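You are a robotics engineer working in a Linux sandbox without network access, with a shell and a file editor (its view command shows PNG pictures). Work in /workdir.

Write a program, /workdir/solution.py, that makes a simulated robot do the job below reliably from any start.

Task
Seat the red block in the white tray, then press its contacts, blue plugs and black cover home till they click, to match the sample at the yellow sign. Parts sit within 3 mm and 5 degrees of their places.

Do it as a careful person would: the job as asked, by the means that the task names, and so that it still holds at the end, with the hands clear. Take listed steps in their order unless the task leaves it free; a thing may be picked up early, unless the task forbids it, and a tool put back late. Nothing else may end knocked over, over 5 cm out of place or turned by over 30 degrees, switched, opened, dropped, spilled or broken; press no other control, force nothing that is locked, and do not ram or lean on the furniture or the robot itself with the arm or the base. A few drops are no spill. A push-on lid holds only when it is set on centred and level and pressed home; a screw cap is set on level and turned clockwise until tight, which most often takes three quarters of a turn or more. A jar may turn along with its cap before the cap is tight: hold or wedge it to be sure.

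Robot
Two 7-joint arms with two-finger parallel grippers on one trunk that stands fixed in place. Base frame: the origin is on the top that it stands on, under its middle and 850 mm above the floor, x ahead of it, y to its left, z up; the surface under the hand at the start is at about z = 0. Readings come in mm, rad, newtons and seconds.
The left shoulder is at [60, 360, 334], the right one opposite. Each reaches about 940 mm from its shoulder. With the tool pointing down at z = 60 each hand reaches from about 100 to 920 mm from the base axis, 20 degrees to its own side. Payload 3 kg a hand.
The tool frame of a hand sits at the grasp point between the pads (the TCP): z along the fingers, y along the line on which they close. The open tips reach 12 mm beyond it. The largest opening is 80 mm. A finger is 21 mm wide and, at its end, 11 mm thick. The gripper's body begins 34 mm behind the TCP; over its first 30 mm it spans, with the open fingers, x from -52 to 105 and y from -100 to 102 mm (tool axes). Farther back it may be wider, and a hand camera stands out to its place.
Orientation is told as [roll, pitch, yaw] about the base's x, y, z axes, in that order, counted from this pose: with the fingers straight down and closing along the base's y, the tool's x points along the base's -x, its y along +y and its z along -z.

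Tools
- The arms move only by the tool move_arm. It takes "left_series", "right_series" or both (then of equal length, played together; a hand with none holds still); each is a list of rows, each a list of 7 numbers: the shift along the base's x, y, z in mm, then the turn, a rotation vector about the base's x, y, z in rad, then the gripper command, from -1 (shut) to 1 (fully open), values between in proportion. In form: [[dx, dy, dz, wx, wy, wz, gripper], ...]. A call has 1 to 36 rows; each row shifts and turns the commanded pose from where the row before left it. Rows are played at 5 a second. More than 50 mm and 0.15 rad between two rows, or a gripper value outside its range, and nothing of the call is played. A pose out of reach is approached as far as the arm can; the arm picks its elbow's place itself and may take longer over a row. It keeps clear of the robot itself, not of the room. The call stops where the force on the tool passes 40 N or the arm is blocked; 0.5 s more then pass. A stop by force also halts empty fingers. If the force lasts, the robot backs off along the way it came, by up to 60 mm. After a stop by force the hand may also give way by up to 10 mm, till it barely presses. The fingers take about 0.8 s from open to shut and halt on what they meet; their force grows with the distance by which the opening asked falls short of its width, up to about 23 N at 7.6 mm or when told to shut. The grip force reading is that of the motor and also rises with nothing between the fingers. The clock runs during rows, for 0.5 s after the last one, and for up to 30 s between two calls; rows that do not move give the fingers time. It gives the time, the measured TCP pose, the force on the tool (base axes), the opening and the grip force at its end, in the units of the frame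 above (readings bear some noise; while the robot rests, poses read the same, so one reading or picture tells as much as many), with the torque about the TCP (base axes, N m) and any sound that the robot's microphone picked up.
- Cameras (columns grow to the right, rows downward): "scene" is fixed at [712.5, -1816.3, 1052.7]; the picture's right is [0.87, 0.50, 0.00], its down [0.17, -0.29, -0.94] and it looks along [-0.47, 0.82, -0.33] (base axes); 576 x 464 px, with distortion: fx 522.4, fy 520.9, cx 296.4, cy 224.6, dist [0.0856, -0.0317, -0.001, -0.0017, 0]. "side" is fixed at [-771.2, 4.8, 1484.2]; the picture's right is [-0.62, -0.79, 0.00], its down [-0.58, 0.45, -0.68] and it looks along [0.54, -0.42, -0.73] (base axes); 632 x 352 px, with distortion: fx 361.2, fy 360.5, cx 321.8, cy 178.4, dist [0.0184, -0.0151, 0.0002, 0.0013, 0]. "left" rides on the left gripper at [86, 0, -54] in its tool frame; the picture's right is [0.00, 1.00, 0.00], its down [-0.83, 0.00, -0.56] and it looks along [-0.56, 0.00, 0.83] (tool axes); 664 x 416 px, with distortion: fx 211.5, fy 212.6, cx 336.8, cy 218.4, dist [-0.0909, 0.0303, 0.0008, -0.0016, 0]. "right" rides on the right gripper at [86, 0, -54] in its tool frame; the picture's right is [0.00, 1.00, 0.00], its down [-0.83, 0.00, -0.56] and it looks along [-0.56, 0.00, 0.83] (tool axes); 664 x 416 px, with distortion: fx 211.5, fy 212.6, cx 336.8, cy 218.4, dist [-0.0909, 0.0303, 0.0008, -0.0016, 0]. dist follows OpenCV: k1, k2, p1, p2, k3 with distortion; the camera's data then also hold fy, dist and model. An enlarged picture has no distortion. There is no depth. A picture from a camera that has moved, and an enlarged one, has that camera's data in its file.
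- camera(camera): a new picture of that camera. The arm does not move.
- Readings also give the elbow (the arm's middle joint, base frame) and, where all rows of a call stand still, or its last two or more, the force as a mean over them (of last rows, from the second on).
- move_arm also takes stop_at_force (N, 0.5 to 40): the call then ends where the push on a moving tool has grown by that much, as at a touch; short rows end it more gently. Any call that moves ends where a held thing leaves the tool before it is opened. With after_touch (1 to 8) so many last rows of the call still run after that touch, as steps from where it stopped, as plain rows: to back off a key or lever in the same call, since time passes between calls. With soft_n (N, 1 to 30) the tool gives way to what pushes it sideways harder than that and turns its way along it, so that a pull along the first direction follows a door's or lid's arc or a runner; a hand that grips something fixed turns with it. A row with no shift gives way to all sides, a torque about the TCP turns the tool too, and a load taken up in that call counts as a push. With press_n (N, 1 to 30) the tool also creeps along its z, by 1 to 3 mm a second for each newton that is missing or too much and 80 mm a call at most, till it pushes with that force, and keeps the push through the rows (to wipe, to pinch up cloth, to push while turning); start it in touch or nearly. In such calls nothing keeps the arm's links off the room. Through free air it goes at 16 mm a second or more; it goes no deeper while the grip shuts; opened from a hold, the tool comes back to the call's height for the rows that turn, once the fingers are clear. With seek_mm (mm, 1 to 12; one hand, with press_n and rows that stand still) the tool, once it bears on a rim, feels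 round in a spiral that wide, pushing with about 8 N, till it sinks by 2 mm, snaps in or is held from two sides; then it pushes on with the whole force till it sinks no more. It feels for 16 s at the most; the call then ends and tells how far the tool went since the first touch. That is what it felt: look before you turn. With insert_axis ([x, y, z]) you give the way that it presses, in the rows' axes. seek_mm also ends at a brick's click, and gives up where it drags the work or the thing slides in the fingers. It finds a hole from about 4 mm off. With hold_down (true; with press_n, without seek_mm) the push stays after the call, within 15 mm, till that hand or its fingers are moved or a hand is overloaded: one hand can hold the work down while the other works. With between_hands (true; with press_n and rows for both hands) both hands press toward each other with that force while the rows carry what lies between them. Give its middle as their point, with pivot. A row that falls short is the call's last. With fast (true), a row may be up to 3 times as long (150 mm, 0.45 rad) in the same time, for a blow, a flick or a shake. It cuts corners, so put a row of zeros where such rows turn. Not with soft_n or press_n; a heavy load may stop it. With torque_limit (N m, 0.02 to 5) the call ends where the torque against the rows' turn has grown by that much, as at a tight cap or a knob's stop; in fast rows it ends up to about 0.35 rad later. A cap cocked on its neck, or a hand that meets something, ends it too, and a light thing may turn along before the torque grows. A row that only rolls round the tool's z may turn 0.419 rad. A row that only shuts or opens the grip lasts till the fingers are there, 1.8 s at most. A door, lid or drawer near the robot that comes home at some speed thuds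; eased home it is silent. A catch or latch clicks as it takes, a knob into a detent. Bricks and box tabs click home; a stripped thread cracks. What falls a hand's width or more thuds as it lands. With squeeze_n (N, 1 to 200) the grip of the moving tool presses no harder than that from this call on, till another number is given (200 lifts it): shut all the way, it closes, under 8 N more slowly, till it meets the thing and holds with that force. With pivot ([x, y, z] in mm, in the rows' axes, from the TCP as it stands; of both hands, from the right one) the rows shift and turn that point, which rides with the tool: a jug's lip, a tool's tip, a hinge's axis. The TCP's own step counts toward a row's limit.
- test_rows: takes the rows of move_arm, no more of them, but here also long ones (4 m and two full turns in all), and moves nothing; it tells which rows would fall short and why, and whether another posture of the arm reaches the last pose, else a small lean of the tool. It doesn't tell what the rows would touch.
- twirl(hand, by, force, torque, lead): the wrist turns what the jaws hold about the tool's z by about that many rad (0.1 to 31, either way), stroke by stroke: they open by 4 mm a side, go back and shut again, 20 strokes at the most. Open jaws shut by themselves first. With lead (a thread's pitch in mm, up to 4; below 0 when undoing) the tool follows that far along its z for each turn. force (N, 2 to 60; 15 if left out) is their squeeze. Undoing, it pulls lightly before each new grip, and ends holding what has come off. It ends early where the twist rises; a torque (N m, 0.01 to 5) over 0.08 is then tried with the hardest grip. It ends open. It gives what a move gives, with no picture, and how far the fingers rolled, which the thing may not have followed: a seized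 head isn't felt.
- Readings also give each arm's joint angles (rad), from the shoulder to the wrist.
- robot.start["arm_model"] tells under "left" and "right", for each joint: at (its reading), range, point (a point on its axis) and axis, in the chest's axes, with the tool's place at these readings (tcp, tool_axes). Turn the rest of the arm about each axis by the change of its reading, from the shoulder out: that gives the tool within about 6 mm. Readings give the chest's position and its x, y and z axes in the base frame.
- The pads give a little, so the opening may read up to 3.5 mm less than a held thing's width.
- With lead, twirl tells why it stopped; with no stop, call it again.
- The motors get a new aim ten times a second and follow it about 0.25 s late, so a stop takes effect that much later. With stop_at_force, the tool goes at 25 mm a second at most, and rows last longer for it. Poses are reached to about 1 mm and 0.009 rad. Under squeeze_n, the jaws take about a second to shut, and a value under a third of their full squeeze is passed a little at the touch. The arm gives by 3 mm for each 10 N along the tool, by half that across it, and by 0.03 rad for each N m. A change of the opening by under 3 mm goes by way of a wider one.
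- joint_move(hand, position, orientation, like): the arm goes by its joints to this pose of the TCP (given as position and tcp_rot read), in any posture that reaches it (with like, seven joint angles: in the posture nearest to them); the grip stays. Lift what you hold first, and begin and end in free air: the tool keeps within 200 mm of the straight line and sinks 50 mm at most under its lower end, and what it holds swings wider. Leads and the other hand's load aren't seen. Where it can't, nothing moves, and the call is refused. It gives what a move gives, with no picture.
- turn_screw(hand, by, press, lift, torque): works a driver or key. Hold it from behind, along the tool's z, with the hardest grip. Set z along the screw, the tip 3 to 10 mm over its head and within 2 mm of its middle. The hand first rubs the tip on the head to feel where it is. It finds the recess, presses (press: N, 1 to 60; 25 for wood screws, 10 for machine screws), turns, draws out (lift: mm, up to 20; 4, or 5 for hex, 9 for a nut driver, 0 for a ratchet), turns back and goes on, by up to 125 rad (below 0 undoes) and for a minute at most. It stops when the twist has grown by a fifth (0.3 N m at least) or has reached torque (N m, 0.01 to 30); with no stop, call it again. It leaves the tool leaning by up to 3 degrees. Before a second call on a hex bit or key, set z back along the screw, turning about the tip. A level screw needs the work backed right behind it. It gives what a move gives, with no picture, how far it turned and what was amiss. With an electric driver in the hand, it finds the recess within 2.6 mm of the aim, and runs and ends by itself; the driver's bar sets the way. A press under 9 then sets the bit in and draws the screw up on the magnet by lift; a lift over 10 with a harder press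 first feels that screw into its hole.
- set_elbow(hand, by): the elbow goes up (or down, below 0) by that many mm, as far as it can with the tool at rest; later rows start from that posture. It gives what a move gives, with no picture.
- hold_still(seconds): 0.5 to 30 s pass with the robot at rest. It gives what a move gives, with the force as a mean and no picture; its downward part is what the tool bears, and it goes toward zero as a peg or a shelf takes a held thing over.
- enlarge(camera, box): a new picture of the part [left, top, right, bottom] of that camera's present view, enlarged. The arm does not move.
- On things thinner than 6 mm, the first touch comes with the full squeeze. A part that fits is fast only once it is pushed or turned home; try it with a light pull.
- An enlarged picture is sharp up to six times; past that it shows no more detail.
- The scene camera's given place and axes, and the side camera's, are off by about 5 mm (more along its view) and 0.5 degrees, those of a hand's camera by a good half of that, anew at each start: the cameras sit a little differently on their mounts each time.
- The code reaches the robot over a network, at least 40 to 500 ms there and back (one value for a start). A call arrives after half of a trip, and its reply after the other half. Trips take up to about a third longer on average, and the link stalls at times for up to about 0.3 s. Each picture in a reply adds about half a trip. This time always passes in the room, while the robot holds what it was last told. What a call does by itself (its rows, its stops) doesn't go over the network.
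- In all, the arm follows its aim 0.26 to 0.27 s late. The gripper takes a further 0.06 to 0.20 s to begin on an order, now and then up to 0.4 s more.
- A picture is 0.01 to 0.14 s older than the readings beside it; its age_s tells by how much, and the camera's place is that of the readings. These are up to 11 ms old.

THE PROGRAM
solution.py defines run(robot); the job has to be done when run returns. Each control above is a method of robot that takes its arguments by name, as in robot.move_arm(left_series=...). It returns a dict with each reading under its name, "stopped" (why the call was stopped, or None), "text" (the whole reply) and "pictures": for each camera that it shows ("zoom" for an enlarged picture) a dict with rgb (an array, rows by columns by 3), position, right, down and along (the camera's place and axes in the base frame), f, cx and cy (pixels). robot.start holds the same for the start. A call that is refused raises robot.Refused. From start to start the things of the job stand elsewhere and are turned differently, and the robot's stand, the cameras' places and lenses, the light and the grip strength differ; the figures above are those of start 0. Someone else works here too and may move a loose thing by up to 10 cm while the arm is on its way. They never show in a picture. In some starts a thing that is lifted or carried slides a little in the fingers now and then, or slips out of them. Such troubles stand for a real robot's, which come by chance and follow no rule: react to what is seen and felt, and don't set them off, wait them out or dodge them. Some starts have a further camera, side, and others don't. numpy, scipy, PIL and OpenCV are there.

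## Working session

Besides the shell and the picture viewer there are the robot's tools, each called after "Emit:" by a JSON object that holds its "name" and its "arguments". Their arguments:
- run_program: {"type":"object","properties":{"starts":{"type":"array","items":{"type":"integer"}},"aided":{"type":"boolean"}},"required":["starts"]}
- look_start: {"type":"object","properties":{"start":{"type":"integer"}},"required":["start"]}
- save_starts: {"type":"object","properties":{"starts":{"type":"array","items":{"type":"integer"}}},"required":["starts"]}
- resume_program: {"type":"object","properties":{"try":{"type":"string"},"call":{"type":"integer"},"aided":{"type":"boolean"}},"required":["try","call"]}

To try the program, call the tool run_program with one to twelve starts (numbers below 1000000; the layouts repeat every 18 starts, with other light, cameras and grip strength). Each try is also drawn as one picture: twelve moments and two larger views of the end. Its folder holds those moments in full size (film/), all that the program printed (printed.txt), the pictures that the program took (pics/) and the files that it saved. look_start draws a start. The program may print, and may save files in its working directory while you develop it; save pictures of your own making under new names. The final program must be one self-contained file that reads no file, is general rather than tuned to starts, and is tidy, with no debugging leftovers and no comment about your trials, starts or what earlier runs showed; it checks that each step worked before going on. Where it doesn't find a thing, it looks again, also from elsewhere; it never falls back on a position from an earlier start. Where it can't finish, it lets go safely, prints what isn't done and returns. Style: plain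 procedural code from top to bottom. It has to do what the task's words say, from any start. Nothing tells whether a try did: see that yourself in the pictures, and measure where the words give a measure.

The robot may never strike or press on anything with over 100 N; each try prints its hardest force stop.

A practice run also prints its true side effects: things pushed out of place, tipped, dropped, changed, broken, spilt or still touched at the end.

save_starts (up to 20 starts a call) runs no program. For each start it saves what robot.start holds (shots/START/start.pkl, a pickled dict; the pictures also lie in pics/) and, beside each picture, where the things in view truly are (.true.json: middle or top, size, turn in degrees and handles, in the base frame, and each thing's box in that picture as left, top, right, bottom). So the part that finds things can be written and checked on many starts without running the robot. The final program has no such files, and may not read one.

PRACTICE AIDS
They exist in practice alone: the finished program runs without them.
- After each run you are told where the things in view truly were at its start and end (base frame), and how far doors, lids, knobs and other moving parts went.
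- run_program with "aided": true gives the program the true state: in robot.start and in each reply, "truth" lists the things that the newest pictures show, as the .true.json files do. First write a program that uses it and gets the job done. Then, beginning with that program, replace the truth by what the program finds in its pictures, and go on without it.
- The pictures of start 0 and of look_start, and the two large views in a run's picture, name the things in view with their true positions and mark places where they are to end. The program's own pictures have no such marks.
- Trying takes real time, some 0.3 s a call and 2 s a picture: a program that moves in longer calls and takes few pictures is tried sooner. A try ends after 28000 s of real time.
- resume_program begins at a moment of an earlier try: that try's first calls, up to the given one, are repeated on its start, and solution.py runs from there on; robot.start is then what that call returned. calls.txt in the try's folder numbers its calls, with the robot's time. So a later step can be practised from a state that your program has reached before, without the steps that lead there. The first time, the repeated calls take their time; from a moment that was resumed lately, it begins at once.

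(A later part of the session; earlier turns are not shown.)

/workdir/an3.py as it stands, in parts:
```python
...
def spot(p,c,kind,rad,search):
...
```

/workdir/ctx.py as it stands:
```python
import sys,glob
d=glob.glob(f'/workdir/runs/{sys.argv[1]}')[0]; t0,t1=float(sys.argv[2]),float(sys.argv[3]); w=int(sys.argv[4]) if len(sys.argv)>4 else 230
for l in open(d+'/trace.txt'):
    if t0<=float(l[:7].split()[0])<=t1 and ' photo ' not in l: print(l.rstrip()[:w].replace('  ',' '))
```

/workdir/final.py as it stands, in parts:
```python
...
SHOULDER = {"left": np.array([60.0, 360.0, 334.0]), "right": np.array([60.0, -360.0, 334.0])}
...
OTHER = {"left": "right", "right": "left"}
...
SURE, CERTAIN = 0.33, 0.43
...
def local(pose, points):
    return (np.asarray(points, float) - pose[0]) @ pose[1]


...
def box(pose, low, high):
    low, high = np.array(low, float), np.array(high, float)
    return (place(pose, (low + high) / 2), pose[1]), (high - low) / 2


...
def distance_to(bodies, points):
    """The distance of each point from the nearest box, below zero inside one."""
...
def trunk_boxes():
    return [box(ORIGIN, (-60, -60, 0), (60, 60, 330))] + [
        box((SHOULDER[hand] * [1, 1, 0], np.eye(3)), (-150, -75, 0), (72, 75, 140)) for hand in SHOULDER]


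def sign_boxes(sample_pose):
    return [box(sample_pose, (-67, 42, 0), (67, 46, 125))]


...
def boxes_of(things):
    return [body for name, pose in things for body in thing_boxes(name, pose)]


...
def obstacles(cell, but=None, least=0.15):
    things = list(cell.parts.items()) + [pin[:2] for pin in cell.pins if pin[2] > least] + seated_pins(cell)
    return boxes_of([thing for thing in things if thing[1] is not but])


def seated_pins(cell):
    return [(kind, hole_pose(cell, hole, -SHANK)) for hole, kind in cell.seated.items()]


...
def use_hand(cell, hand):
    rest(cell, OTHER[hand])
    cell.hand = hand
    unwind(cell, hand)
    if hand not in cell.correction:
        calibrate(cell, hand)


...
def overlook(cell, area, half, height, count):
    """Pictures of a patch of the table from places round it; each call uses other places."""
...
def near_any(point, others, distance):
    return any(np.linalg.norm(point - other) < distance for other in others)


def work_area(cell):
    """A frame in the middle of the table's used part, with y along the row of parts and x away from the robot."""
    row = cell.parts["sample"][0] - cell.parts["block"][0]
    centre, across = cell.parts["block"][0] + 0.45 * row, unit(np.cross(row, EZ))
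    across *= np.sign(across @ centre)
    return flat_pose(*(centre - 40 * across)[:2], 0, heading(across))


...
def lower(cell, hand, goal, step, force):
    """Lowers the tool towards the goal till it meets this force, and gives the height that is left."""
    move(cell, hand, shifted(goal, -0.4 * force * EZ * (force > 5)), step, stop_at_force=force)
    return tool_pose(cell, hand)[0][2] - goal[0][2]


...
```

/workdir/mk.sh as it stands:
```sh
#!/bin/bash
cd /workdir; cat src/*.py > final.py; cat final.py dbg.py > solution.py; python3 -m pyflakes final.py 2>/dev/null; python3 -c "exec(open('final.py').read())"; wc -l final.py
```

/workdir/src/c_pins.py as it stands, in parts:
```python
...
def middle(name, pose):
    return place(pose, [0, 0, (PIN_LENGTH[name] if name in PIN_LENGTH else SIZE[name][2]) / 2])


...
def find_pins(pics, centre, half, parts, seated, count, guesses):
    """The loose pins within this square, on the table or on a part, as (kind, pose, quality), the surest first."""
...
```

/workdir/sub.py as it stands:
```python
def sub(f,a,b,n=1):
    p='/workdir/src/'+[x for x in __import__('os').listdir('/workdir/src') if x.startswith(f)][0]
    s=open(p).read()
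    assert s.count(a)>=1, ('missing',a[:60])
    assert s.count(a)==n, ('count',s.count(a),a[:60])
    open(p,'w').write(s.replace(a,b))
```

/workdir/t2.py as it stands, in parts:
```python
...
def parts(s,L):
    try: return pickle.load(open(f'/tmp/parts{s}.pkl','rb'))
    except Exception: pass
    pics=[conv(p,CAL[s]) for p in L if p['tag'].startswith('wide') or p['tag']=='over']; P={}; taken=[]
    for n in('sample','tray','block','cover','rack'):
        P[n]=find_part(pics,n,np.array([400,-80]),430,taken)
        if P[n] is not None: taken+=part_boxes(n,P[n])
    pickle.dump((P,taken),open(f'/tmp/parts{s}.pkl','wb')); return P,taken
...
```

View /workdir/runs/025_start231/film.png

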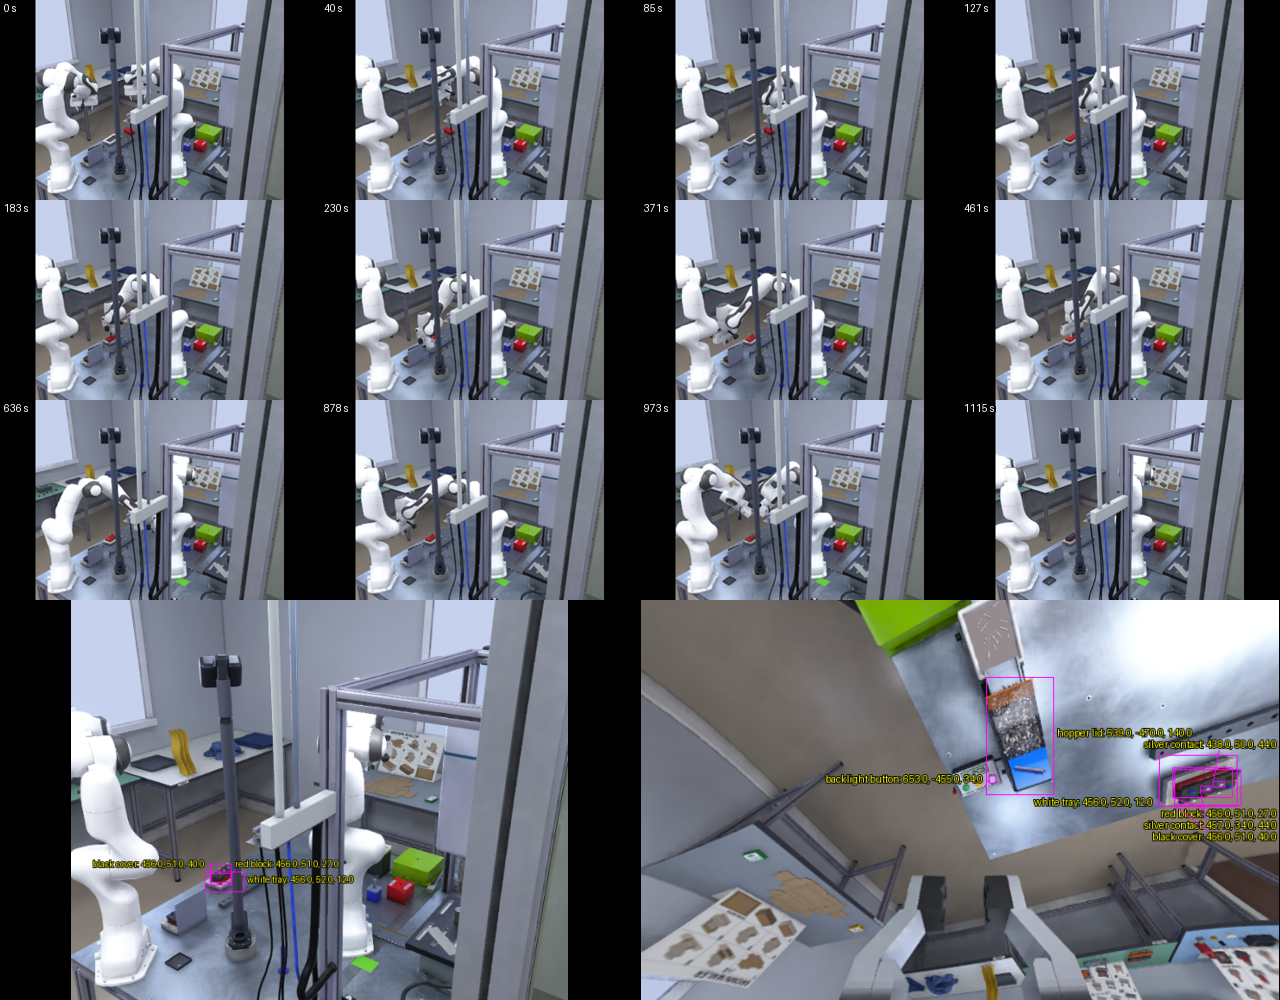

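```bash
cd /workdir && cat > e14.py <<'EOF'
from sub import sub
sub('c','return min(shown, 1.7 * own)','return min(shown, 3.5 * own)')
sub('c','''        in_reach = spot[0] > 60 and distance_to(trunk_boxes(), spot) > 45 and distance_to(sign_boxes(parts["sample"]), spot) > 15
        if score > 0.1 and in_reach and distance_to(found, spot) > (3 if score > CERTAIN else 15):''',
'''        if score > 0.1 and distance_to(found, spot) > (3 if score > CERTAIN else 15):''')
sub('e','''    found = [(kind, pose, score) for kind, pose, score in find_pins(pics, centre, half, cell.parts, seated_pins(cell), count, known)
             if score > (SURE if near_any(middle(kind, pose), cell.in_vain, 10) else least)]
''','''    found = [pin for pin in find_pins(pics, centre, half, cell.parts, seated_pins(cell), count, known)
             if in_bounds(cell, middle(*pin[:2])) and pin[2] > (SURE if visits(pin, cell.in_vain) else least)]
''')
sub('e','''def note_pins(''','''def in_bounds(cell, spot):
    """Whether a spot lies in the work area, where a hand can get at it."""
    return (spot[0] > 60 and distance_to(cell.outskirts, spot) > 30 and distance_to(trunk_boxes(), spot) > 45
            and distance_to(sign_boxes(cell.parts["sample"]), spot) > 15)


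def visits(pin, spots):
    return sum(np.linalg.norm(middle(*pin[:2]) - spot) < 10 for spot in spots)


def note_pins(''')
sub('f','''def visits(pin, spots):
    return sum(np.linalg.norm(middle(*pin[:2]) - spot) < 10 for spot in spots)


''','')
sub('e','''def missing_parts(''','''def outskirts(cell):
    """Boxes that stand for whatever else may be on the table round the work area."""
    low, high = sorted(local(cell.area, cell.parts[name][0])[1] for name in ("block", "sample"))
    return [box(cell.area, (x0, y0, -50), (x1, y1, 150)) for x0, x1, y0, y1 in (
        (-900, -280, -900, 900), (280, 900, -900, 900), (-280, 280, -900, low - 140), (-280, 280, high + 140, 900))]


def missing_parts(''')
sub('e','''            cell.area = work_area(cell)
''','''            cell.area = work_area(cell)
            cell.outskirts = outskirts(cell)
''')
sub('d','''def obstacles(cell, but=None, least=0.15):
''','''def obstacles(cell, but=None, least=0.15):
    """The boxes of all things but one; the lower the least quality, the more of the doubtful ones are among them."""
''')
sub('d','''    return boxes_of([thing for thing in things if thing[1] is not but])
''','''    return boxes_of([thing for thing in things if thing[1] is not but]) + cell.outskirts * (least < SURE)
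''')
sub('f','area=None, ','area=None, outskirts=[], ')
sub('f','note_pins(cell, pics, spot, 40, 6, SURE if cell.searches < 3 else 0.26)','note_pins(cell, pics, spot, 40, 6, SURE)')
sub('f','(0.2 if cell.searches < 2 else 0.12)','(0.22 if cell.searches < 3 else 0.15)')
sub('e','''def inspect(cell, spot, points):
    """Two close pictures of these points, from different sides."""
    for hand in (cell.hand, OTHER[cell.hand]):
''','''def hands_for(cell, spot):
    """Both hands: first the one at work, unless the other is much nearer to this spot."""
    return sorted(SHOULDER, key=lambda hand: np.linalg.norm(spot - SHOULDER[hand]) - 330 * (hand == cell.hand))


def inspect(cell, spot, points):
    """Two close pictures of these points, from different sides."""
    for hand in hands_for(cell, spot):
''')
sub('e','''    for hand in sorted(SHOULDER, key=lambda hand: hand != cell.hand):
        use_hand(cell, hand)
        pics = overlook(cell, (spot * [1, 1, 0], cell.area[1]), (130, 150), 290, 3)
        if pics:
            break
''','''    use_hand(cell, hands_for(cell, spot)[0])
    pics = overlook(cell, (spot * [1, 1, 0], cell.area[1]), (130, 150), 290, 3)
''')
sub('f','height = lower(cell, hand, tool, 3.0, force)','height = lower(cell, hand, tool, 2.0, force)')
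EOF
python3 e14.py; ./mk.sh; python3 ctx.py 025_start230 372 445 200;  python3 ctx.py 025_start216 283 300 200
```

```text
1582 final.py
 372.1  play r 6 16.0 <483.6 8.6 55.8|92.5 0.1 0.1> err [-0.4 -0.2 8.7] F [-1.5 -0.4 3.5] w 6.80 e-80 [ 284. -271. 560.] ['heard: snap', 'stopped in row 6 (right hand): the force on the tool chang
 372.1 lower 2.31
 373.6  play r 1 <484.4 9.1 55.8|92.5 0.1 0.1> err [0.8 0.5 0. ] F [-0.5 0.  0.4] w 12.50 e-81 [ 282. -273. 558.]
 374.6  play r 1 <484.4 9.3 94.9|92.5 0.1 0.0> err [ 0.5 0.5 -0.9] F [0.8 0.1 0.1] w 12.50 e-76 [ 263. -284. 577.]
 374.6 == seat_cover real 848 cpu 99
 378.0  play r 5 <392.3 154.9 142.0|112.0 -0.2 0.2> err [-2.  0. -0.4] F [0. 0.7 0.5] w 12.50 e-89 [ 248. -233. 567.]
 380.4  play r 3 <284.7 111.2 142.6|112.3 -0.4 -0.0> err [1.5 1.8 0.2] F [ 0.1 -0.5 -0.8] w 12.50 e-68 [ 187. -252. 617.]
 380.4 best_part [pic50,pic51] cover <338.0 136.4 -0.9|119.7 -0.0 0.0> 0.78
 380.4 find_pins [pic50,pic51] s[364.3 158.2 21.3  2.9]:0.16 s[275.6 190.7 21.1  2.7]:0.15 s[398.6 77.4 10.7 86. ]:0.15 s[294.5 64.3  5.1 83.8]:0.15 s[268.7 144.6  6.3 90.3]:0.13 s[305.4 
 391.0  play r 4 <338.8 136.0 62.7|119.5 0.0 0.1> err [ 0.8 -0.4 0.7] F [-0.3 1.  0.1] w 68.20 e-99 [ 256. -215. 554.]
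 391.0 grasp cover <338.0 136.4 -0.9|119.7 -0.0 0.0> [right,<338.0 136.4 16.1|119.7 -0.0 0.0>] 68
 394.3  play r 6 4.0 <337.6 135.9 16.2|119.5 0.0 0.1> err [-0.1 -0.5 0.1] F [-0.3 0.7 0.3] w 68.20 e-103 [ 269. -197. 522.]
 396.2  play r 1 <337.7 135.9 16.3|119.5 0.0 0.1> err [ 0. -0.3 0.2] F [ 0.8 -0.7 0.7] w 49.90 e-103 [ 269. -197. 522.]
 396.2 closed <-0.3 -0.0 16.6|0.0 0.3 -0.0> 49.90
 399.2  play r 7 <373.6 -9.5 112.9|138.1 -0.3 -0.3> err [-0.2 0.4 -2.3] F [ 0.1 -0.8 -1.1] w 49.90 e-69 [ 202. -305. 621.]
 399.2 base pic53 <464.5 43.2 14.6|138.5 0.0 -0.0> 0.82
 401.7  play r 4 <462.5 42.1 102.8|138.6 -0.4 0.0> err [-2.3 -0.8 -1.4] F [ 0.2 -0.6 -0.3] w 49.90 e-101 [ 274. -289. 572.]
 402.8  play r 1 6.0 <463.8 42.3 96.2|138.6 -0.4 0.0> err [-1. -0.6 -0. ] F [-0.1 0. -0.7] w 49.90 e-101 [ 279. -285. 566.]
 402.8 held <-1.4 0.2 16.4|-0.0 -0.1 0.1>
 404.5  play r 2 5.0 <465.5 42.2 87.0|138.6 0.1 0.2> err [-0.1 -0.3 1. ] F [ 0.5 -0.3 -0.6] w 49.90 e-100 [ 281. -281. 563.]
 404.5 lower 0.97
 407.4  play r 13 4.0 <466.4 42.8 67.5|138.6 0.2 0.1> err [ 0.8 0.3 11.5] F [-1.4 0.  0.9] w 49.90 e-107 [ 292. -281. 551.] ['stopped in row 10 (right hand): the force on the tool changed by as m
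 407.4 lower 11.47
 408.9  play r 7 9.0 <466.6 42.9 67.2|138.4 0.4 0.1> err [ 1.  0.4 14.8] F [ 0.3 -0.6 0.6] w 49.90 e-103 [ 292. -276. 549.] ['stopped in row 4 (right hand): the force on the tool changed by as muc
 408.9 lower 11.17
 409.8  play r 1 <467.3 44.0 96.6|138.5 0.4 0.1> err [ 0.7 1.1 -0.6] F [ 0.3 -0.1 -0.1] w 49.90 e-100 [ 276. -286. 565.]
 409.8 PRINT cover: it did not go over the pins
 409.8 == seat_cover real 938 cpu 109
 412.2  play r 5 <374.3 -8.6 115.6|138.5 -0.1 0.0> err [-0.4 1.4 0.6] F [-0.6 -0.2 -0.7] w 49.90 e-73 [ 204. -308. 622.]
 412.2 base pic55 <464.8 43.1 14.6|138.5 0.0 -0.0> 0.83
 414.7  play r 4 <466.7 42.5 102.8|138.5 -0.1 0.0> err [ 0.8 0.1 -1.2] F [ 0.1 0.4 -0.2] w 49.90 e-98 [ 274. -286. 568.]
 415.8  play r 1 6.0 <465.9 42.1 95.6|138.5 -0.1 0.0> err [-0. -0.3 -0.4] F [ 0.3 0. -1.2] w 49.90 e-102 [ 280. -286. 566.]
 415.8 held <-1.5 0.2 16.4|-0.0 -0.2 0.3>
 417.5  play r 2 5.0 <465.4 41.6 86.3|138.5 0.4 0.1> err [-0.6 -0.8 0.2] F [ 0.  0.7 -0.7] w 49.90 e-100 [ 280. -283. 559.]
 417.5 lower 0.24
 420.9  play r 13 4.0 <465.3 41.2 57.4|138.4 0.2 0.6> err [-0.7 -1.2 1.3] F [-0.1 -0.1 -0.7] w 49.90 e-104 [ 293. -276. 543.]
 420.9 lower 1.34
 422.1  play r 1 <465.3 41.2 57.4|138.4 0.1 0.6> err [-0.4 -0.7 0.8] F [ 0.  0. -0.3] w 58.90 e-104 [ 293. -276. 543.]
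 423.1  play r 1 <465.3 41.5 91.7|138.4 0.1 0.5> err [-0.2 -0.1 -0.2] F [-1. -0.5 0.1] w 58.90 e-100 [ 277. -285. 565.]
 424.9  play r 1 <465.2 42.5 86.7|138.4 -0.2 0.0> err [ 0.4 -0.6 0.1] F [-1.2 -0.4 0. ] w 37.40 e-102 [ 282. -283. 564.]
 428.6  play r 13 30.0 <464.8 42.8 62.2|138.4 -0.2 0.0> err [ 0. -0.3 12.6] F [-1.5 0.1 1.7] w 37.90 e-106 [ 292. -279. 549.] ['heard: snap', 'stopped in row 13 (right hand): the force on the too
 428.6 lower 0.56
 429.6  play r 1 <464.6 42.9 98.1|138.4 -0.2 -0.1> err [-0.2 0.1 0.9] F [-1.  0.6 -0.5] w 37.80 e-101 [ 276. -288. 568.]
 432.6  play r 3 <428.4 -5.0 173.2|138.4 0.3 0.0> err [ 0.6 -0.3 0.4] F [-0.3 -0.8 -0.1] w 37.80 e-55 [ 187. -313. 632.]
 434.9  play r 3 <505.2 85.3 174.8|138.5 0.3 0.3> err [-2.2 0.3 2. ] F [ 0.5 -0.5 0.4] w 37.80 e-93 [ 270. -281. 568.]
 434.9 best_part [pic57,pic58] cover <465.0 42.7 29.5|138.0 0.2 -0.6> 0.89
 437.0 elbow -92.51 -> -41.53 [ 235.4 -243.5 584.7] None
 441.5  play r 18 <564.4 -564.9 418.4|22.7 -0.4 -0.0> err [-0.6 0.1 -1.6] F [-0.1 -0.9 -0.1] w 37.80 e-3 [ 119. -387. 654.]
 441.5 PRINT Done.
 283.3  play l 2 <408.6 87.1 55.3|-116.6 -0.3 -0.2> err [ -0.6  1.2 -13.7] F [-1.  0.4 1.2] w 6.60 e65 [234. 307. 604.] ['the left tool went since the first touch: [-0.6, 1.5, -13.4]', 'heard: sn
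 283.3 feel ['the left tool went since the first touch: [-0.6, 1.5, -13.4]', 'heard: snap', 'stopped in row 2 (left hand): it sank and bears again, or is held from two sides; the commanded pose is no
 284.7  play l 1 <408.6 87.1 55.3|-116.6 -0.3 -0.2> err [0. 0. 0.] F [-0.6 0.1 0.1] w 12.80 e65 [234. 307. 604.]
 285.6  play l 1 <410.4 87.4 94.3|-116.7 -0.3 -0.1> err [ 1.8 0.3 -1. ] F [ 0.6 0.9 -0.1] w 12.80 e52 [203. 314. 625.]
 285.6 == seat_pin 6 silver real 605 cpu 77
 288.2  play l 4 <349.2 -52.3 141.6|-132.6 0.2 -0.1> err [ 0.5 -2.  0.5] F [ 0.7 0.5 -0.4] w 12.80 e64 [194. 280. 623.]
 290.0  play l 3 <435.4 -131.7 141.7|-132.5 0.0 -0.3> err [-1.3 0.1 0.6] F [-0.5 -0.5 0.2] w 12.80 e87 [258. 243. 565.]
 290.0 find_pins [pic41,pic42] s[414.3 -82.2 23.9  0.3]:0.60 s[436.5 -72.7  3.8 94.2]:0.17
 295.4  play l 1 <461.4 -118.7 144.7|-131.6 -0.1 0.0> err [-0.5 -0.1 0.8] F [-0.3 0.4 1.2] w 12.80 e86 [265. 249. 563.]
 297.3  play l 3 <371.1 -39.1 144.0|-131.0 0.1 0.5> err [-0.5 0.5 0.1] F [-0.4 0.  0. ] w 12.80 e61 [193. 288. 624.]
 297.3 find_pins [pic43,pic44] s[414.1 -82.4 24.  0.2]:0.34
```

```bash
cd /workdir && ls && wc -l src/*.py && cat mk.sh && ls runs | tail -20
```

```text
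an1.py
an2.py
an3.py
an4.py
an5.py
base.py
body.py
cal.pkl
ctx.py
data.py
dbg.py
dev.py
e1.py
e10.py
e11.py
e12.py
e13.py
e14.py
e2.py
e3.py
e4.py
e5.py
e6.py
e7.py
e8.py
e9.py
elb.py
final.py
mk.sh
pics
rep.py
runs
shots
solution.py
src
src_022
src_v1
src_v2
start0
sub.py
summ.py
t1.py
t10.py
t11.py
t12.py
t13.py
t14.py
t15.py
t16.py
t17.py
t18.py
t19.py
t2.py
t20.py
t21.py
t22.py
t23.py
t24.py
t25.py
t26.py
t27.py
t28.py
t29.py
t3.py
t4.py
t5.py
t6.py
t7.py
t8.py
t9.py
util.py
x1.py
x2.py
x3.py
x4.py
x5.py
x6.py
x7.py
  204 src/a_head.py
  265 src/b_vision.py
  114 src/c_pins.py
  231 src/d_motion.py
  298 src/e_look.py
  470 src/f_skills.py
 1582 total
#!/bin/bash
cd /workdir; cat src/*.py > final.py; cat final.py dbg.py > solution.py; python3 -m pyflakes final.py 2>/dev/null; python3 -c "exec(open('final.py').read())"; wc -l final.py
022_start205
022_start206
022_start207
022_start208
022_start212
022_start213
023_start200
024_start2
025_start216
025_start220
025_start225
025_start226
025_start227
025_start228
025_start229
025_start230
025_start231
025_start232
025_start233
025_start238
```

```bash
cd /workdir && cat src/a_head.py src/b_vision.py
```

```text
"""Assemble the connector: block into the tray, then contacts, plugs and cover, as in the sample.

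Units are mm and degrees. A pose is a pair (position, rotation matrix). A box is a pair
(pose, half sizes). Things are found by matching their edges in the hand cameras' pictures.
"""
import contextlib
import heapq
import itertools
import re
from types import SimpleNamespace

import cv2
import numpy as np
from scipy import fft, ndimage
from scipy.optimize import least_squares
from scipy.spatial.transform import Rotation

EX, EY, EZ = np.eye(3)
ORIGIN = (np.zeros(3), np.eye(3))
TABLE = ((np.array([0.0, 0.0, -25.0]), np.eye(3)), np.array([2000.0, 2000.0, 25.0]))
CLUTTER = ((np.array([0.0, 0.0, 19.0]), np.eye(3)), TABLE[1])
BOX_SIGNS = np.array([[x, y, z] for x in (-1, 1) for y in (-1, 1) for z in (-1, 1)])
BOX_EDGES = [(a, a | bit) for a in range(8) for bit in (1, 2, 4) if not a & bit]
TOOL_DOWN = np.diag([-1.0, 1.0, -1.0])
SHOULDER = {"left": np.array([60.0, 360.0, 334.0]), "right": np.array([60.0, -360.0, 334.0])}
EASY_YAW = {"left": -45.0, "right": 45.0}
OTHER = {"left": "right", "right": "left"}
REST = {"left": (565.0, 565.0, 420.0), "right": (565.0, -565.0, 420.0)}
MEETING = (460.0, 0.0, 230.0)
PALM_BALLS = np.array([[0, 53, -80.0], [0, -53, -80.0], [0, 0, -105.0]])
BALL_RADIUS = 57.5
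HOVER_HEIGHT = 62.0
SURE, CERTAIN = 0.33, 0.43

# The parts, each in its own frame: origin under its middle, yellow key dot towards -x, -y.
SIZE = {"tray": (140, 84, 24), "sample": (140, 84, 24), "block": (104, 50, 24),
        "cover": (111, 50, 20), "rack": (256, 30, 20)}
HOLES = np.array([[x, y, 24.0] for y in (-12.5, 12.5) for x in (-37.5, -12.5, 12.5, 37.5)])
TRAY_MARKS = np.array([[-58, -32, 24.0], [-61, 33, 24.15], [61, 33, 24.15], [61, -33, 24.15]])
KEY_DOT = {"tray": TRAY_MARKS[0], "sample": TRAY_MARKS[0], "block": np.array([-45.6, -17.0, 24.0])}
RACK_HOLES = np.array([[x, 0, 4.0] for x in range(-112, 113, 32)])
FEET_IN_HOLES = {"rack": RACK_HOLES, "block": HOLES - 15 * EZ, "cover": HOLES - 20 * EZ, "tray": HOLES[:0]}
POCKET_FLOOR = 15.0
COVER_SEAT = 30.0
TIP_RADIUS, SHANK, SHANK_RADIUS, COLLAR_TOP, COLLAR_RADIUS = 2.5, 16.0, 3.4, 18.6, 5.9
PIN_LENGTH = {"silver": 42.0, "gold": 42.0, "blue": 38.0}
PIN_RADIUS = {"silver": 4.0, "gold": 3.0, "blue": 4.0}
FINGERTIPS_AT = {"block": 10.5, "cover": 5.0, "silver": 22.0, "gold": 22.0, "blue": 21.5}


# ---------------------------------------------------------------- geometry

def unit(v):
    return v / np.maximum(np.linalg.norm(v, axis=-1, keepdims=True), 1e-9)


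def turn(yaw, pitch=0.0):
    return Rotation.from_euler("ZY", [yaw, pitch], degrees=True).as_matrix()


def heading(v):
    return np.degrees(np.arctan2(v[1], v[0]))


def wrap(angle):
    return (angle + 180.0) % 360.0 - 180.0


def angle_between(a, b):
    return np.degrees(np.arccos(np.clip(unit(a) @ unit(b), -1, 1)))


def swing(a, b):
    """The smallest rotation that takes the direction a to b."""
    return Rotation.from_rotvec(unit(np.cross(a, b)) * angle_between(a, b), degrees=True).as_matrix()


def flat_pose(x, y, z, yaw):
    return np.array([x, y, z], float), turn(yaw)


def place(pose, points):
    return np.asarray(points, float) @ pose[1].T + pose[0]


def local(pose, points):
    return (np.asarray(points, float) - pose[0]) @ pose[1]


def compose(a, b):
    return place(a, b[0]), a[1] @ b[1]


def inverse(pose):
    return -pose[0] @ pose[1], pose[1].T


def shifted(pose, by):
    return pose[0] + by, pose[1]


def blend(a, b, share):
    by = Rotation.from_matrix(b[1] @ a[1].T).as_rotvec()
    return a[0] + share * (b[0] - a[0]), Rotation.from_rotvec(share * by).as_matrix() @ a[1]


def tilt(pose):
    return angle_between(pose[1][:, 2], EZ)


def box(pose, low, high):
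    low, high = np.array(low, float), np.array(high, float)
    return (place(pose, (low + high) / 2), pose[1]), (high - low) / 2


def corners(body, margin=0.0):
    return place(body[0], BOX_SIGNS * (body[1] + margin))


def distance_to(bodies, points):
    """The distance of each point from the nearest box, below zero inside one."""
    nearest = np.full(np.shape(points)[:-1], np.inf)
    for pose, half in bodies:
        out = np.abs(local(pose, points)) - half
        gap = np.linalg.norm(np.maximum(out, 0), axis=-1) + np.minimum(out.max(-1), 0)
        nearest = np.minimum(nearest, gap)
    return nearest


def blocked(bodies, eye, points):
    """Tells for each point whether a box lies between it and the eye."""
    ways = (points - eye).reshape(-1, 3).T
    hit = np.zeros(ways.shape[1], bool)
    for pose, half in bodies:
        start, way = local(pose, eye), pose[1].T @ ways + 1e-9
        a, b = (-half - start)[:, None] / way, (half - start)[:, None] / way
        enter, leave = np.minimum(a, b).max(0), np.maximum(a, b).min(0)
        hit |= (enter < leave) & (enter < 1) & (leave > 0)
    return hit.reshape(points.shape[:-1])


def finger_boxes(tool, opening):
    bodies = []
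    for side in (-1, 1):
        for inner, outer, front, back in ((0, 11.5, 12, -9), (6, 18, -9, -16), (6, 26, -16, -36)):
            y = sorted([side * (opening / 2 + inner), side * (opening / 2 + outer)])
            bodies.append(box(tool, (-10.5, y[0], back), (10.5, y[1], front)))
    return bodies


def palm_boxes(tool):
    return [box(tool, (low, -side, back), (high, side, front)) for low, high, side, back, front in (
        (-32, 32, 104, -104, -33), (-53, 110, 19, -104, -43), (-50, 50, 50, -200, -102), (-75, 0, 75, -145, -104))]


def trunk_boxes():
    return [box(ORIGIN, (-60, -60, 0), (60, 60, 330))] + [
        box((SHOULDER[hand] * [1, 1, 0], np.eye(3)), (-150, -75, 0), (72, 75, 140)) for hand in SHOULDER]


def sign_boxes(sample_pose):
    return [box(sample_pose, (-67, 42, 0), (67, 46, 125))]


def thing_boxes(name, pose):
    if name in PIN_LENGTH:
        top = PIN_LENGTH[name]
        return [box(pose, (-r, -r, low), (r, r, high)) for r, low, high in (
            (3.0, 0, SHANK), (5.2, SHANK, COLLAR_TOP), (0.87 * PIN_RADIUS[name], COLLAR_TOP, top - 2), (1.5, top - 2, top))]
    x, y, z = SIZE[name]
    bodies = [box(pose, (-x / 2, -y / 2, 0), (x / 2, y / 2, z))]
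    if name == "sample":
        bodies += [box(pose, (-56, -25, 0), (56, 25, 50)), box(pose, (-42, -17, 0), (42, 17, 65))] + sign_boxes(pose)
    return bodies


def boxes_of(things):
    return [body for name, pose in things for body in thing_boxes(name, pose)]


def edge_points(bodies, spacing):
    points = []
    for body in bodies:
        ends = corners(body)
        for a, b in BOX_EDGES:
            points.append(np.linspace(ends[a], ends[b], 2 + int(np.linalg.norm(ends[b] - ends[a]) / spacing)))
    return np.concatenate(points)


def shape_of(bodies, spacing, balls=PALM_BALLS[:0]):
    """Boxes and balls, ready for measuring gaps: the boxes, and points with their radii."""
    points = edge_points(bodies, spacing)
    return bodies, np.vstack([points, balls]), np.r_[np.zeros(len(points)), np.full(len(balls), BALL_RADIUS)]


def gap(shape, pose, obstacles):
    """The least distance between the obstacles and a shape that is given in the frame of this pose."""
    bodies, points, radii = shape[0], place(pose, shape[1]), shape[2]
    low, high = (points - radii[:, None]).min(0) - 40, (points + radii[:, None]).max(0) + 40
    near = [b for b in obstacles if (np.abs(b[0][0] - (low + high) / 2) < (high - low) / 2 + np.abs(b[0][1]) @ b[1]).all()]
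    if not near:
        return 40.0
    tips = local(pose, np.concatenate([corners(b) for b in near]))
    return min(40.0, (distance_to(near, points) - radii).min(), distance_to(bodies, tips).min())
# ---------------------------------------------------------------- pictures

def project(pic, points):
    q = local(pic["pose"], points)
    return q[..., :2] / np.maximum(q[..., 2:], 1.0) * pic["f"] + pic["centre"]


def sample(image, uv):
    flat = uv.reshape(-1, 2).astype(np.float32)
    padded = np.zeros((len(flat) // 1024 + 1, 1024, 2), np.float32)
    padded.reshape(-1, 2)[:len(flat)] = flat
    values = cv2.remap(image, padded, None, cv2.INTER_LINEAR, borderMode=cv2.BORDER_REPLICATE)
    return values.reshape(-1, image.shape[2])[:len(flat)].reshape(uv.shape[:-1] + image.shape[2:])


def in_view(pic, points, screens=()):
    uv = project(pic, points)
    inside = ((uv > 2) & (uv < np.array(pic["rgb"].shape[1::-1]) - 3)).all(-1)
    return inside & ~blocked(pic["screens"] + pic["load"] + list(screens), pic["pose"][0], points)


def colours(pics, points, screens=()):
    """The colours at these points, from all pictures that show them."""
    found = [sample(p["rgb"], project(p, points))[in_view(p, points, screens)] for p in pics]
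    return np.concatenate(found)


def hue(rgb, name):
    r, g, b = np.moveaxis(rgb, -1, 0)
    lead = {"red": r - 2 * g + b - np.abs(g - b), "gold": np.minimum(r, 1.5 * g) - b, "blue": b - (r + g) / 2}[name]
    return lead / (rgb.max(-1) + 20.0)


def hue_at(pics, points, name, screens=()):
    rgb = colours(pics, points, screens)
    return float(np.median(hue(rgb, name))) if len(rgb) else 0.0


def edge_field(rgb, blur):
    """For each pixel, the strength and doubled direction of its edge, as a vector."""
    smooth = cv2.GaussianBlur(np.log(rgb + 25.0), (0, 0), blur)
    gx, gy = (cv2.Sobel(smooth, cv2.CV_32F, a, 1 - a, scale=blur / 8) for a in (1, 0))
    xx, yy, xy = (gx * gx).mean(-1), (gy * gy).mean(-1), (gx * gy).mean(-1)
    floor = max(0.018 ** 2, 8 * float(np.median(xx + yy)))
    return np.dstack([(xx - yy) / (xx + yy + floor), 2 * xy / (xx + yy + floor)])


def support(pic, edges, screens=()):
    """How much of these edges the picture shows, and how much of them it could show."""
    points, tangents, weights = edges
    normal = unit((np.cross(tangents, points - pic["pose"][0]) @ pic["pose"][1])[..., :2])
    field = sample(pic["edges"], project(pic, points))
    match = field[..., 0] * (normal[..., 0] ** 2 - normal[..., 1] ** 2) + field[..., 1] * 2 * normal.prod(-1)
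    weights = weights * in_view(pic, points, screens)
    return (match * weights).sum(-1), weights.sum(-1)


def quality(pics, model, pose, screens=()):
    shown, total = np.sum([support(p, model(pose, p["pose"][0]), screens) for p in pics], axis=0)
    return shown / (total + 5.0)


def fit(pics, model, pose, spread, reaches, screens=()):
    """Moves a pose till the model's edges lie on those in the pictures.

    spread: how far it may be off along and about its own axes; reaches: the search width per round.
    """
    first = pose
    prior = np.diag(1 / np.r_[spread[:3], np.radians(spread[3:])] ** 2)
    for reach in reaches:
        rows, offsets, trust = [], [], []
        for pic in pics:
            eye = pic["pose"][0]
            points, tangents, weights = model(pose, eye)
            keep = (weights > 0) & in_view(pic, points, screens)
            if not keep.any():
                continue
            points, tangents, weights = points[keep], tangents[keep], weights[keep]
            pixel = np.linalg.norm(pose[0] - eye) / pic["f"]
            width = max(reach, 1.5 * pixel)
            steps = np.arange(-np.ceil(2 * width / pixel) - 2, np.ceil(2 * width / pixel) + 3) * pixel / 2
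            normal = unit(np.cross(tangents, points - eye))
            line = points[:, None] + steps[:, None] * normal[:, None]
            profile = sum(sample(pic["rgb"], project(pic, line + k * pixel * tangents[:, None])) for k in (-1, 0, 1))
            slope = ndimage.gaussian_filter1d(np.log(profile / 3 + 25.0), 1.6, axis=1, order=1, mode="nearest")
            slope = np.linalg.norm(slope, axis=-1)
            peak = (slope[:, 1:-1] >= slope[:, :-2]) & (slope[:, 1:-1] > slope[:, 2:])
            best = 1 + (np.sqrt(slope[:, 1:-1]) * peak * np.exp(-(steps[1:-1] / width) ** 2)).argmax(1)
            before, at, after = (slope[np.arange(len(best)), best + k] for k in (-1, 0, 1))
            offsets.append(steps[best] + np.clip((after - before) / (2 * at - before - after + 1e-9), -1, 1) * pixel / 4)
            trust.append(weights * peak.any(1) * at ** 2 / (at ** 2 + 0.015 ** 2) / (0.3 ** 2 + pixel ** 2))
            rows.append(np.hstack([normal @ pose[1], np.cross(points - pose[0], normal) @ pose[1]]))
        if not rows:
            break
        rows, offsets, trust = np.vstack(rows), np.concatenate(offsets), np.concatenate(trust)
        gone = np.r_[local(first, pose[0]), Rotation.from_matrix(first[1].T @ pose[1]).as_rotvec()]
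        step = np.zeros(6)
        for scale in (1.0, 0.5, 0.3, 0.3):
            weight = trust / (1 + ((offsets - rows @ step) / (scale * reach)) ** 2)
            step = np.linalg.solve((rows.T * weight) @ rows + prior, (rows.T * weight) @ offsets - prior @ gone)
        pose = compose(pose, (step[:3], Rotation.from_rotvec(step[3:]).as_matrix()))
    return pose


# ---------------------------------------------------------------- edge models

def polyline(vertices, z, weight=1.0):
    rows = []
    for a, b in zip(np.array(vertices[:-1], float), np.array(vertices[1:], float)):
        length = np.linalg.norm(b - a)
        for t in np.linspace(3, length - 3, int(length / 2.5)):
            rows.append([*(a + t * unit(b - a)), z, *unit(b - a), 0, weight])
    return rows


def rectangle(x, y, z, weight=1.0, key=0.0):
    return polyline([(-x + key, -y), (x, -y), (x, y), (-x, y), (-x, -y + key)] + [(-x + key, -y)] * (key > 0), z, weight)


def rings(centres, radius, z, weight=1.0):
    angles = np.linspace(0, 2 * np.pi, 16, endpoint=False)
    return [[c[0] + radius * np.cos(a), c[1] + radius * np.sin(a), z, -np.sin(a), np.cos(a), 0, weight]
            for c in centres for a in angles]


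EDGES = {
    "tray": rectangle(70, 42, 23.5, 0.5) + rectangle(52.5, 25.5, 23, 1.0, 9.0) + rings([KEY_DOT["tray"]], 4.5, 24, 2.0),
    "sample": rectangle(55.3, 24.8, 49.8) + rings(HOLES, 5.0, 50, 0.5) + rings([KEY_DOT["tray"]], 4.5, 24, 2.0)
    + polyline([(-70, 42), (-70, -42), (70, -42), (70, 42)], 23.5, 0.5),
    "block": rectangle(51.7, 24.7, 23.6, 0.5, 9.0) + rings(HOLES, 5.0, 24) + rings(HOLES, 3.7, 22.7, 0.5)
    + rings([KEY_DOT["block"]], 1.8, 24),
    "cover": rectangle(55.3, 24.8, 19.8) + rings(HOLES, 5.0, 20),
    "rack": rectangle(127.7, 14.7, 19.7, 0.5) + rings(RACK_HOLES, 4.2, 20),
}


def model_of(name):
    """A function that gives the edges of a thing at a pose, as seen from an eye."""
    if name in PIN_LENGTH:
        return lambda pose, eye: pin_outline(name, pose[0], pose[1][:, 2], eye)
    table = np.array(EDGES[name])
    return lambda pose, eye: (place(pose, table[:, :3]), table[:, 3:6] @ pose[1].T, table[:, 6])


def pin_outline(kind, foot, axis, eye):
    """The edges of pins as seen from the eye; foot and axis may hold many pins at once."""
    radius, length = PIN_RADIUS[kind], PIN_LENGTH[kind]
    foot, axis = foot[..., None, :], axis[..., None, :]
    sight = unit(eye - foot - 22 * axis)
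    cos = (sight * axis).sum(-1)
    sin = np.sqrt(np.maximum(1 - cos ** 2, 1e-4))
    side = unit(np.cross(axis, sight) + 1e-6)
    near, up = np.cross(side, axis), np.cross(sight, side)
    pieces = []
    for r, heights, beyond in ((radius, np.linspace(COLLAR_TOP + 2, length - radius, 5), -cos),
                               (SHANK_RADIUS, np.array([3.0, 6.0, 13.0]), cos)):
        h, s = np.tile(heights, 2), np.repeat([-1.0, 1.0], len(heights))
        clear = np.abs(h - (SHANK + COLLAR_TOP) / 2) * sin > 5 * beyond + 1.5 * sin
        pieces.append((foot + h[:, None] * axis + r * s[:, None] * side, axis, 1.5 * sin * clear))
    a = np.radians(np.arange(-75, 76, 25))[:, None]
    pieces.append((foot + (length - radius) * axis + radius * (np.cos(a) * up + np.sin(a) * side),
                   np.cos(a) * side - np.sin(a) * up, 0.8 * (cos > -0.6)))
    a = np.radians(np.arange(15, 360, 30))[:, None]
    front, wide = np.cos(a[:, 0]) > 0, np.abs(np.sin(a[:, 0])) > 0.8
    for h, r, shown in ((COLLAR_TOP, COLLAR_RADIUS, front | wide & (cos > 0) | ~wide & (sin < 0.15)),
                        (SHANK, COLLAR_RADIUS, front & (sin > 0.4) | wide & (cos < 0)),
                        (0.3, TIP_RADIUS, 0.8 * (front & (sin > 0.35)))):
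        tangent = np.cos(a) * side - np.sin(a) * near
        seen_length = np.linalg.norm(np.cross(tangent, sight), axis=-1)
        pieces.append((foot + h * axis + r * (np.cos(a) * near + np.sin(a) * side), tangent, shown * seen_length))
    return (np.concatenate([p for p, _, _ in pieces], -2),
            np.concatenate([np.broadcast_to(t, p.shape) for p, t, _ in pieces], -2),
            np.concatenate([np.broadcast_to(w, p.shape[:-1]) for p, _, w in pieces], -1))


# ---------------------------------------------------------------- finding things

def ground_grid(centre, half, step, z):
    x, y = np.meshgrid(*(centre[k] + np.arange(-half, half + step / 2, step) for k in (0, 1)))
    return np.dstack([x, y, np.full_like(x, z)])


def peaks(score, count, apart):
    top = (score == ndimage.maximum_filter(score, apart)) & (score > 0)
    order = np.argsort(-score[top])[:count]
    return [tuple(index) for index in np.argwhere(top)[order]]


def part_guesses(pics, name, ground, half, count):
    """The likeliest poses of a part that lies on this plane, as (score, pose), from its top edges in a plan view."""
    table = np.array(EDGES[name])
    table = table[table[:, 2] > table[:, 2].max() - 1.2]
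    plan = ground_grid((0, 0), half, 1.0, table[:, 2].max())
    grid, field, views = place(ground, plan), 0, 0
    for pic in pics:
        seen = in_view(pic, grid[::4, ::4]).repeat(4, 0).repeat(4, 1)[:len(grid), :len(grid)]
        edges = edge_field(sample(pic["rgb"], project(pic, grid)), 1.0)
        field, views = field + (edges[..., 0] + 1j * edges[..., 1]) * seen, views + seen
    field = ndimage.gaussian_filter(field / np.maximum(views, 1), 1.2)[::2, ::2]
    size = fft.next_fast_len(len(field) + SIZE[name][0] // 4 + 8)
    spectrum = fft.fft2(field.astype(np.complex64), (size, size))
    best, best_yaw = np.zeros(field.shape), np.zeros(field.shape)
    for yaw in np.arange(0, 180, 360 / SIZE[name][0]):
        cell = np.round(table[:, :3] @ turn(yaw).T / 2).astype(int)
        tangent = table[:, 3:6] @ turn(yaw).T
        stamp = np.zeros((size, size), np.complex64)
        np.add.at(stamp, (cell[:, 1], cell[:, 0]), -table[:, 6] * (tangent[:, 0] + 1j * tangent[:, 1]) ** 2)
        score = fft.ifft2(spectrum * np.conj(fft.fft2(stamp))).real[:len(field), :len(field)]
        best_yaw[score > best] = yaw
        best = np.maximum(best, score)
    return [(best[i, j], compose(ground, flat_pose(*plan[2 * i, 2 * j, :2], 0, best_yaw[i, j])))
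            for i, j in peaks(best, count, 9)]


def keyed(pics, name, pose):
    """Of a pose and its half turn, the one that has the yellow dot in its place, and how yellow that is."""
    ring = ground_grid(KEY_DOT[name], 1.0, 1.0, KEY_DOT[name][2]).reshape(-1, 3)
    options = [(pose[0], pose[1] @ turn(a)) for a in (0, 180)]
    yellow = [hue_at(pics, place(p, ring), "gold") for p in options]
    return options[int(np.argmax(yellow))], max(yellow)


def looks_like(pics, name, pose, screens):
    """Whether the colours at this pose are those of the part."""
    top = place(pose, [[x, 0, 50 if name == "sample" else SIZE[name][2]] for x in (-45, -25, 0, 25, 45)])
    if (hue_at(pics, top, "red", screens) > 0.2) != (name == "block"):
        return False
    return name not in ("tray", "sample") or keyed(pics, name, pose)[1] > 0.15


def best_part(pics, name, guesses, spread, screens):
    """The pose that fits best after starting from these guesses, or None."""
    model, best, best_pose = model_of(name), 0.4, None
    for pose in guesses:
        pose = fit(pics, model, pose, spread, (3, 2, 1), screens)
        if name in KEY_DOT:
            pose = keyed(pics, name, pose)[0]
        pose = fit(pics, model, pose, spread, (1.5, 1, 0.7), screens)
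        score = quality(pics, model, pose, screens)
        if score > best and looks_like(pics, name, pose, screens):
            best, best_pose = score, pose
    return best_pose


def find_part(pics, name, centre, half, taken=(), z=0.0, screens=()):
    """The pose of a part that lies flat within this square and outside the taken boxes, or None."""
    guesses = [pose for _, pose in part_guesses(pics, name, flat_pose(*centre[:2], z, 0), half, 10)
               if distance_to(taken, pose[0] + 5 * EZ) > 0]
    return best_part(pics, name, guesses, (5, 5, 0.5, 0.01, 0.01, 5), screens)


def find_propped_part(pics, name, centre, sample_pose):
    """The pose of a part that lies on or leans against something near this place, or None."""
    normals = [EZ] + [turn(a, lean) @ EZ for lean, step in ((15, 60), (30, 30), (45, 30)) for a in range(0, 360, step)]
    guesses = []
    for pic in pics[:2]:
        found = [guess for normal in normals for z in range(14, 90, 12) for guess in part_guesses(
            [pic], name, ([*centre[:2], z] - SIZE[name][2] * normal, swing(EZ, normal)), 100, 2)]
        found = [guess for guess in found if np.linalg.norm((guess[1][0] - sample_pose[0])[:2]) > 45]
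        for _, pose in sorted(found, key=lambda guess: -guess[0])[:8]:
            pose = fit([pic], model_of(name), pose, (5, 5, 10, 10, 10, 5), (3, 2, 1.5, 1))
            sight = unit(pose[0] - pic["pose"][0])
            guesses.append(max((shifted(pose, d * sight) for d in np.arange(-12, 13, 1.5)),
                               key=lambda option: quality(pics, model_of(name), option)))
    return best_part(pics, name, guesses, (5, 5, 5, 8, 8, 5), ())
```

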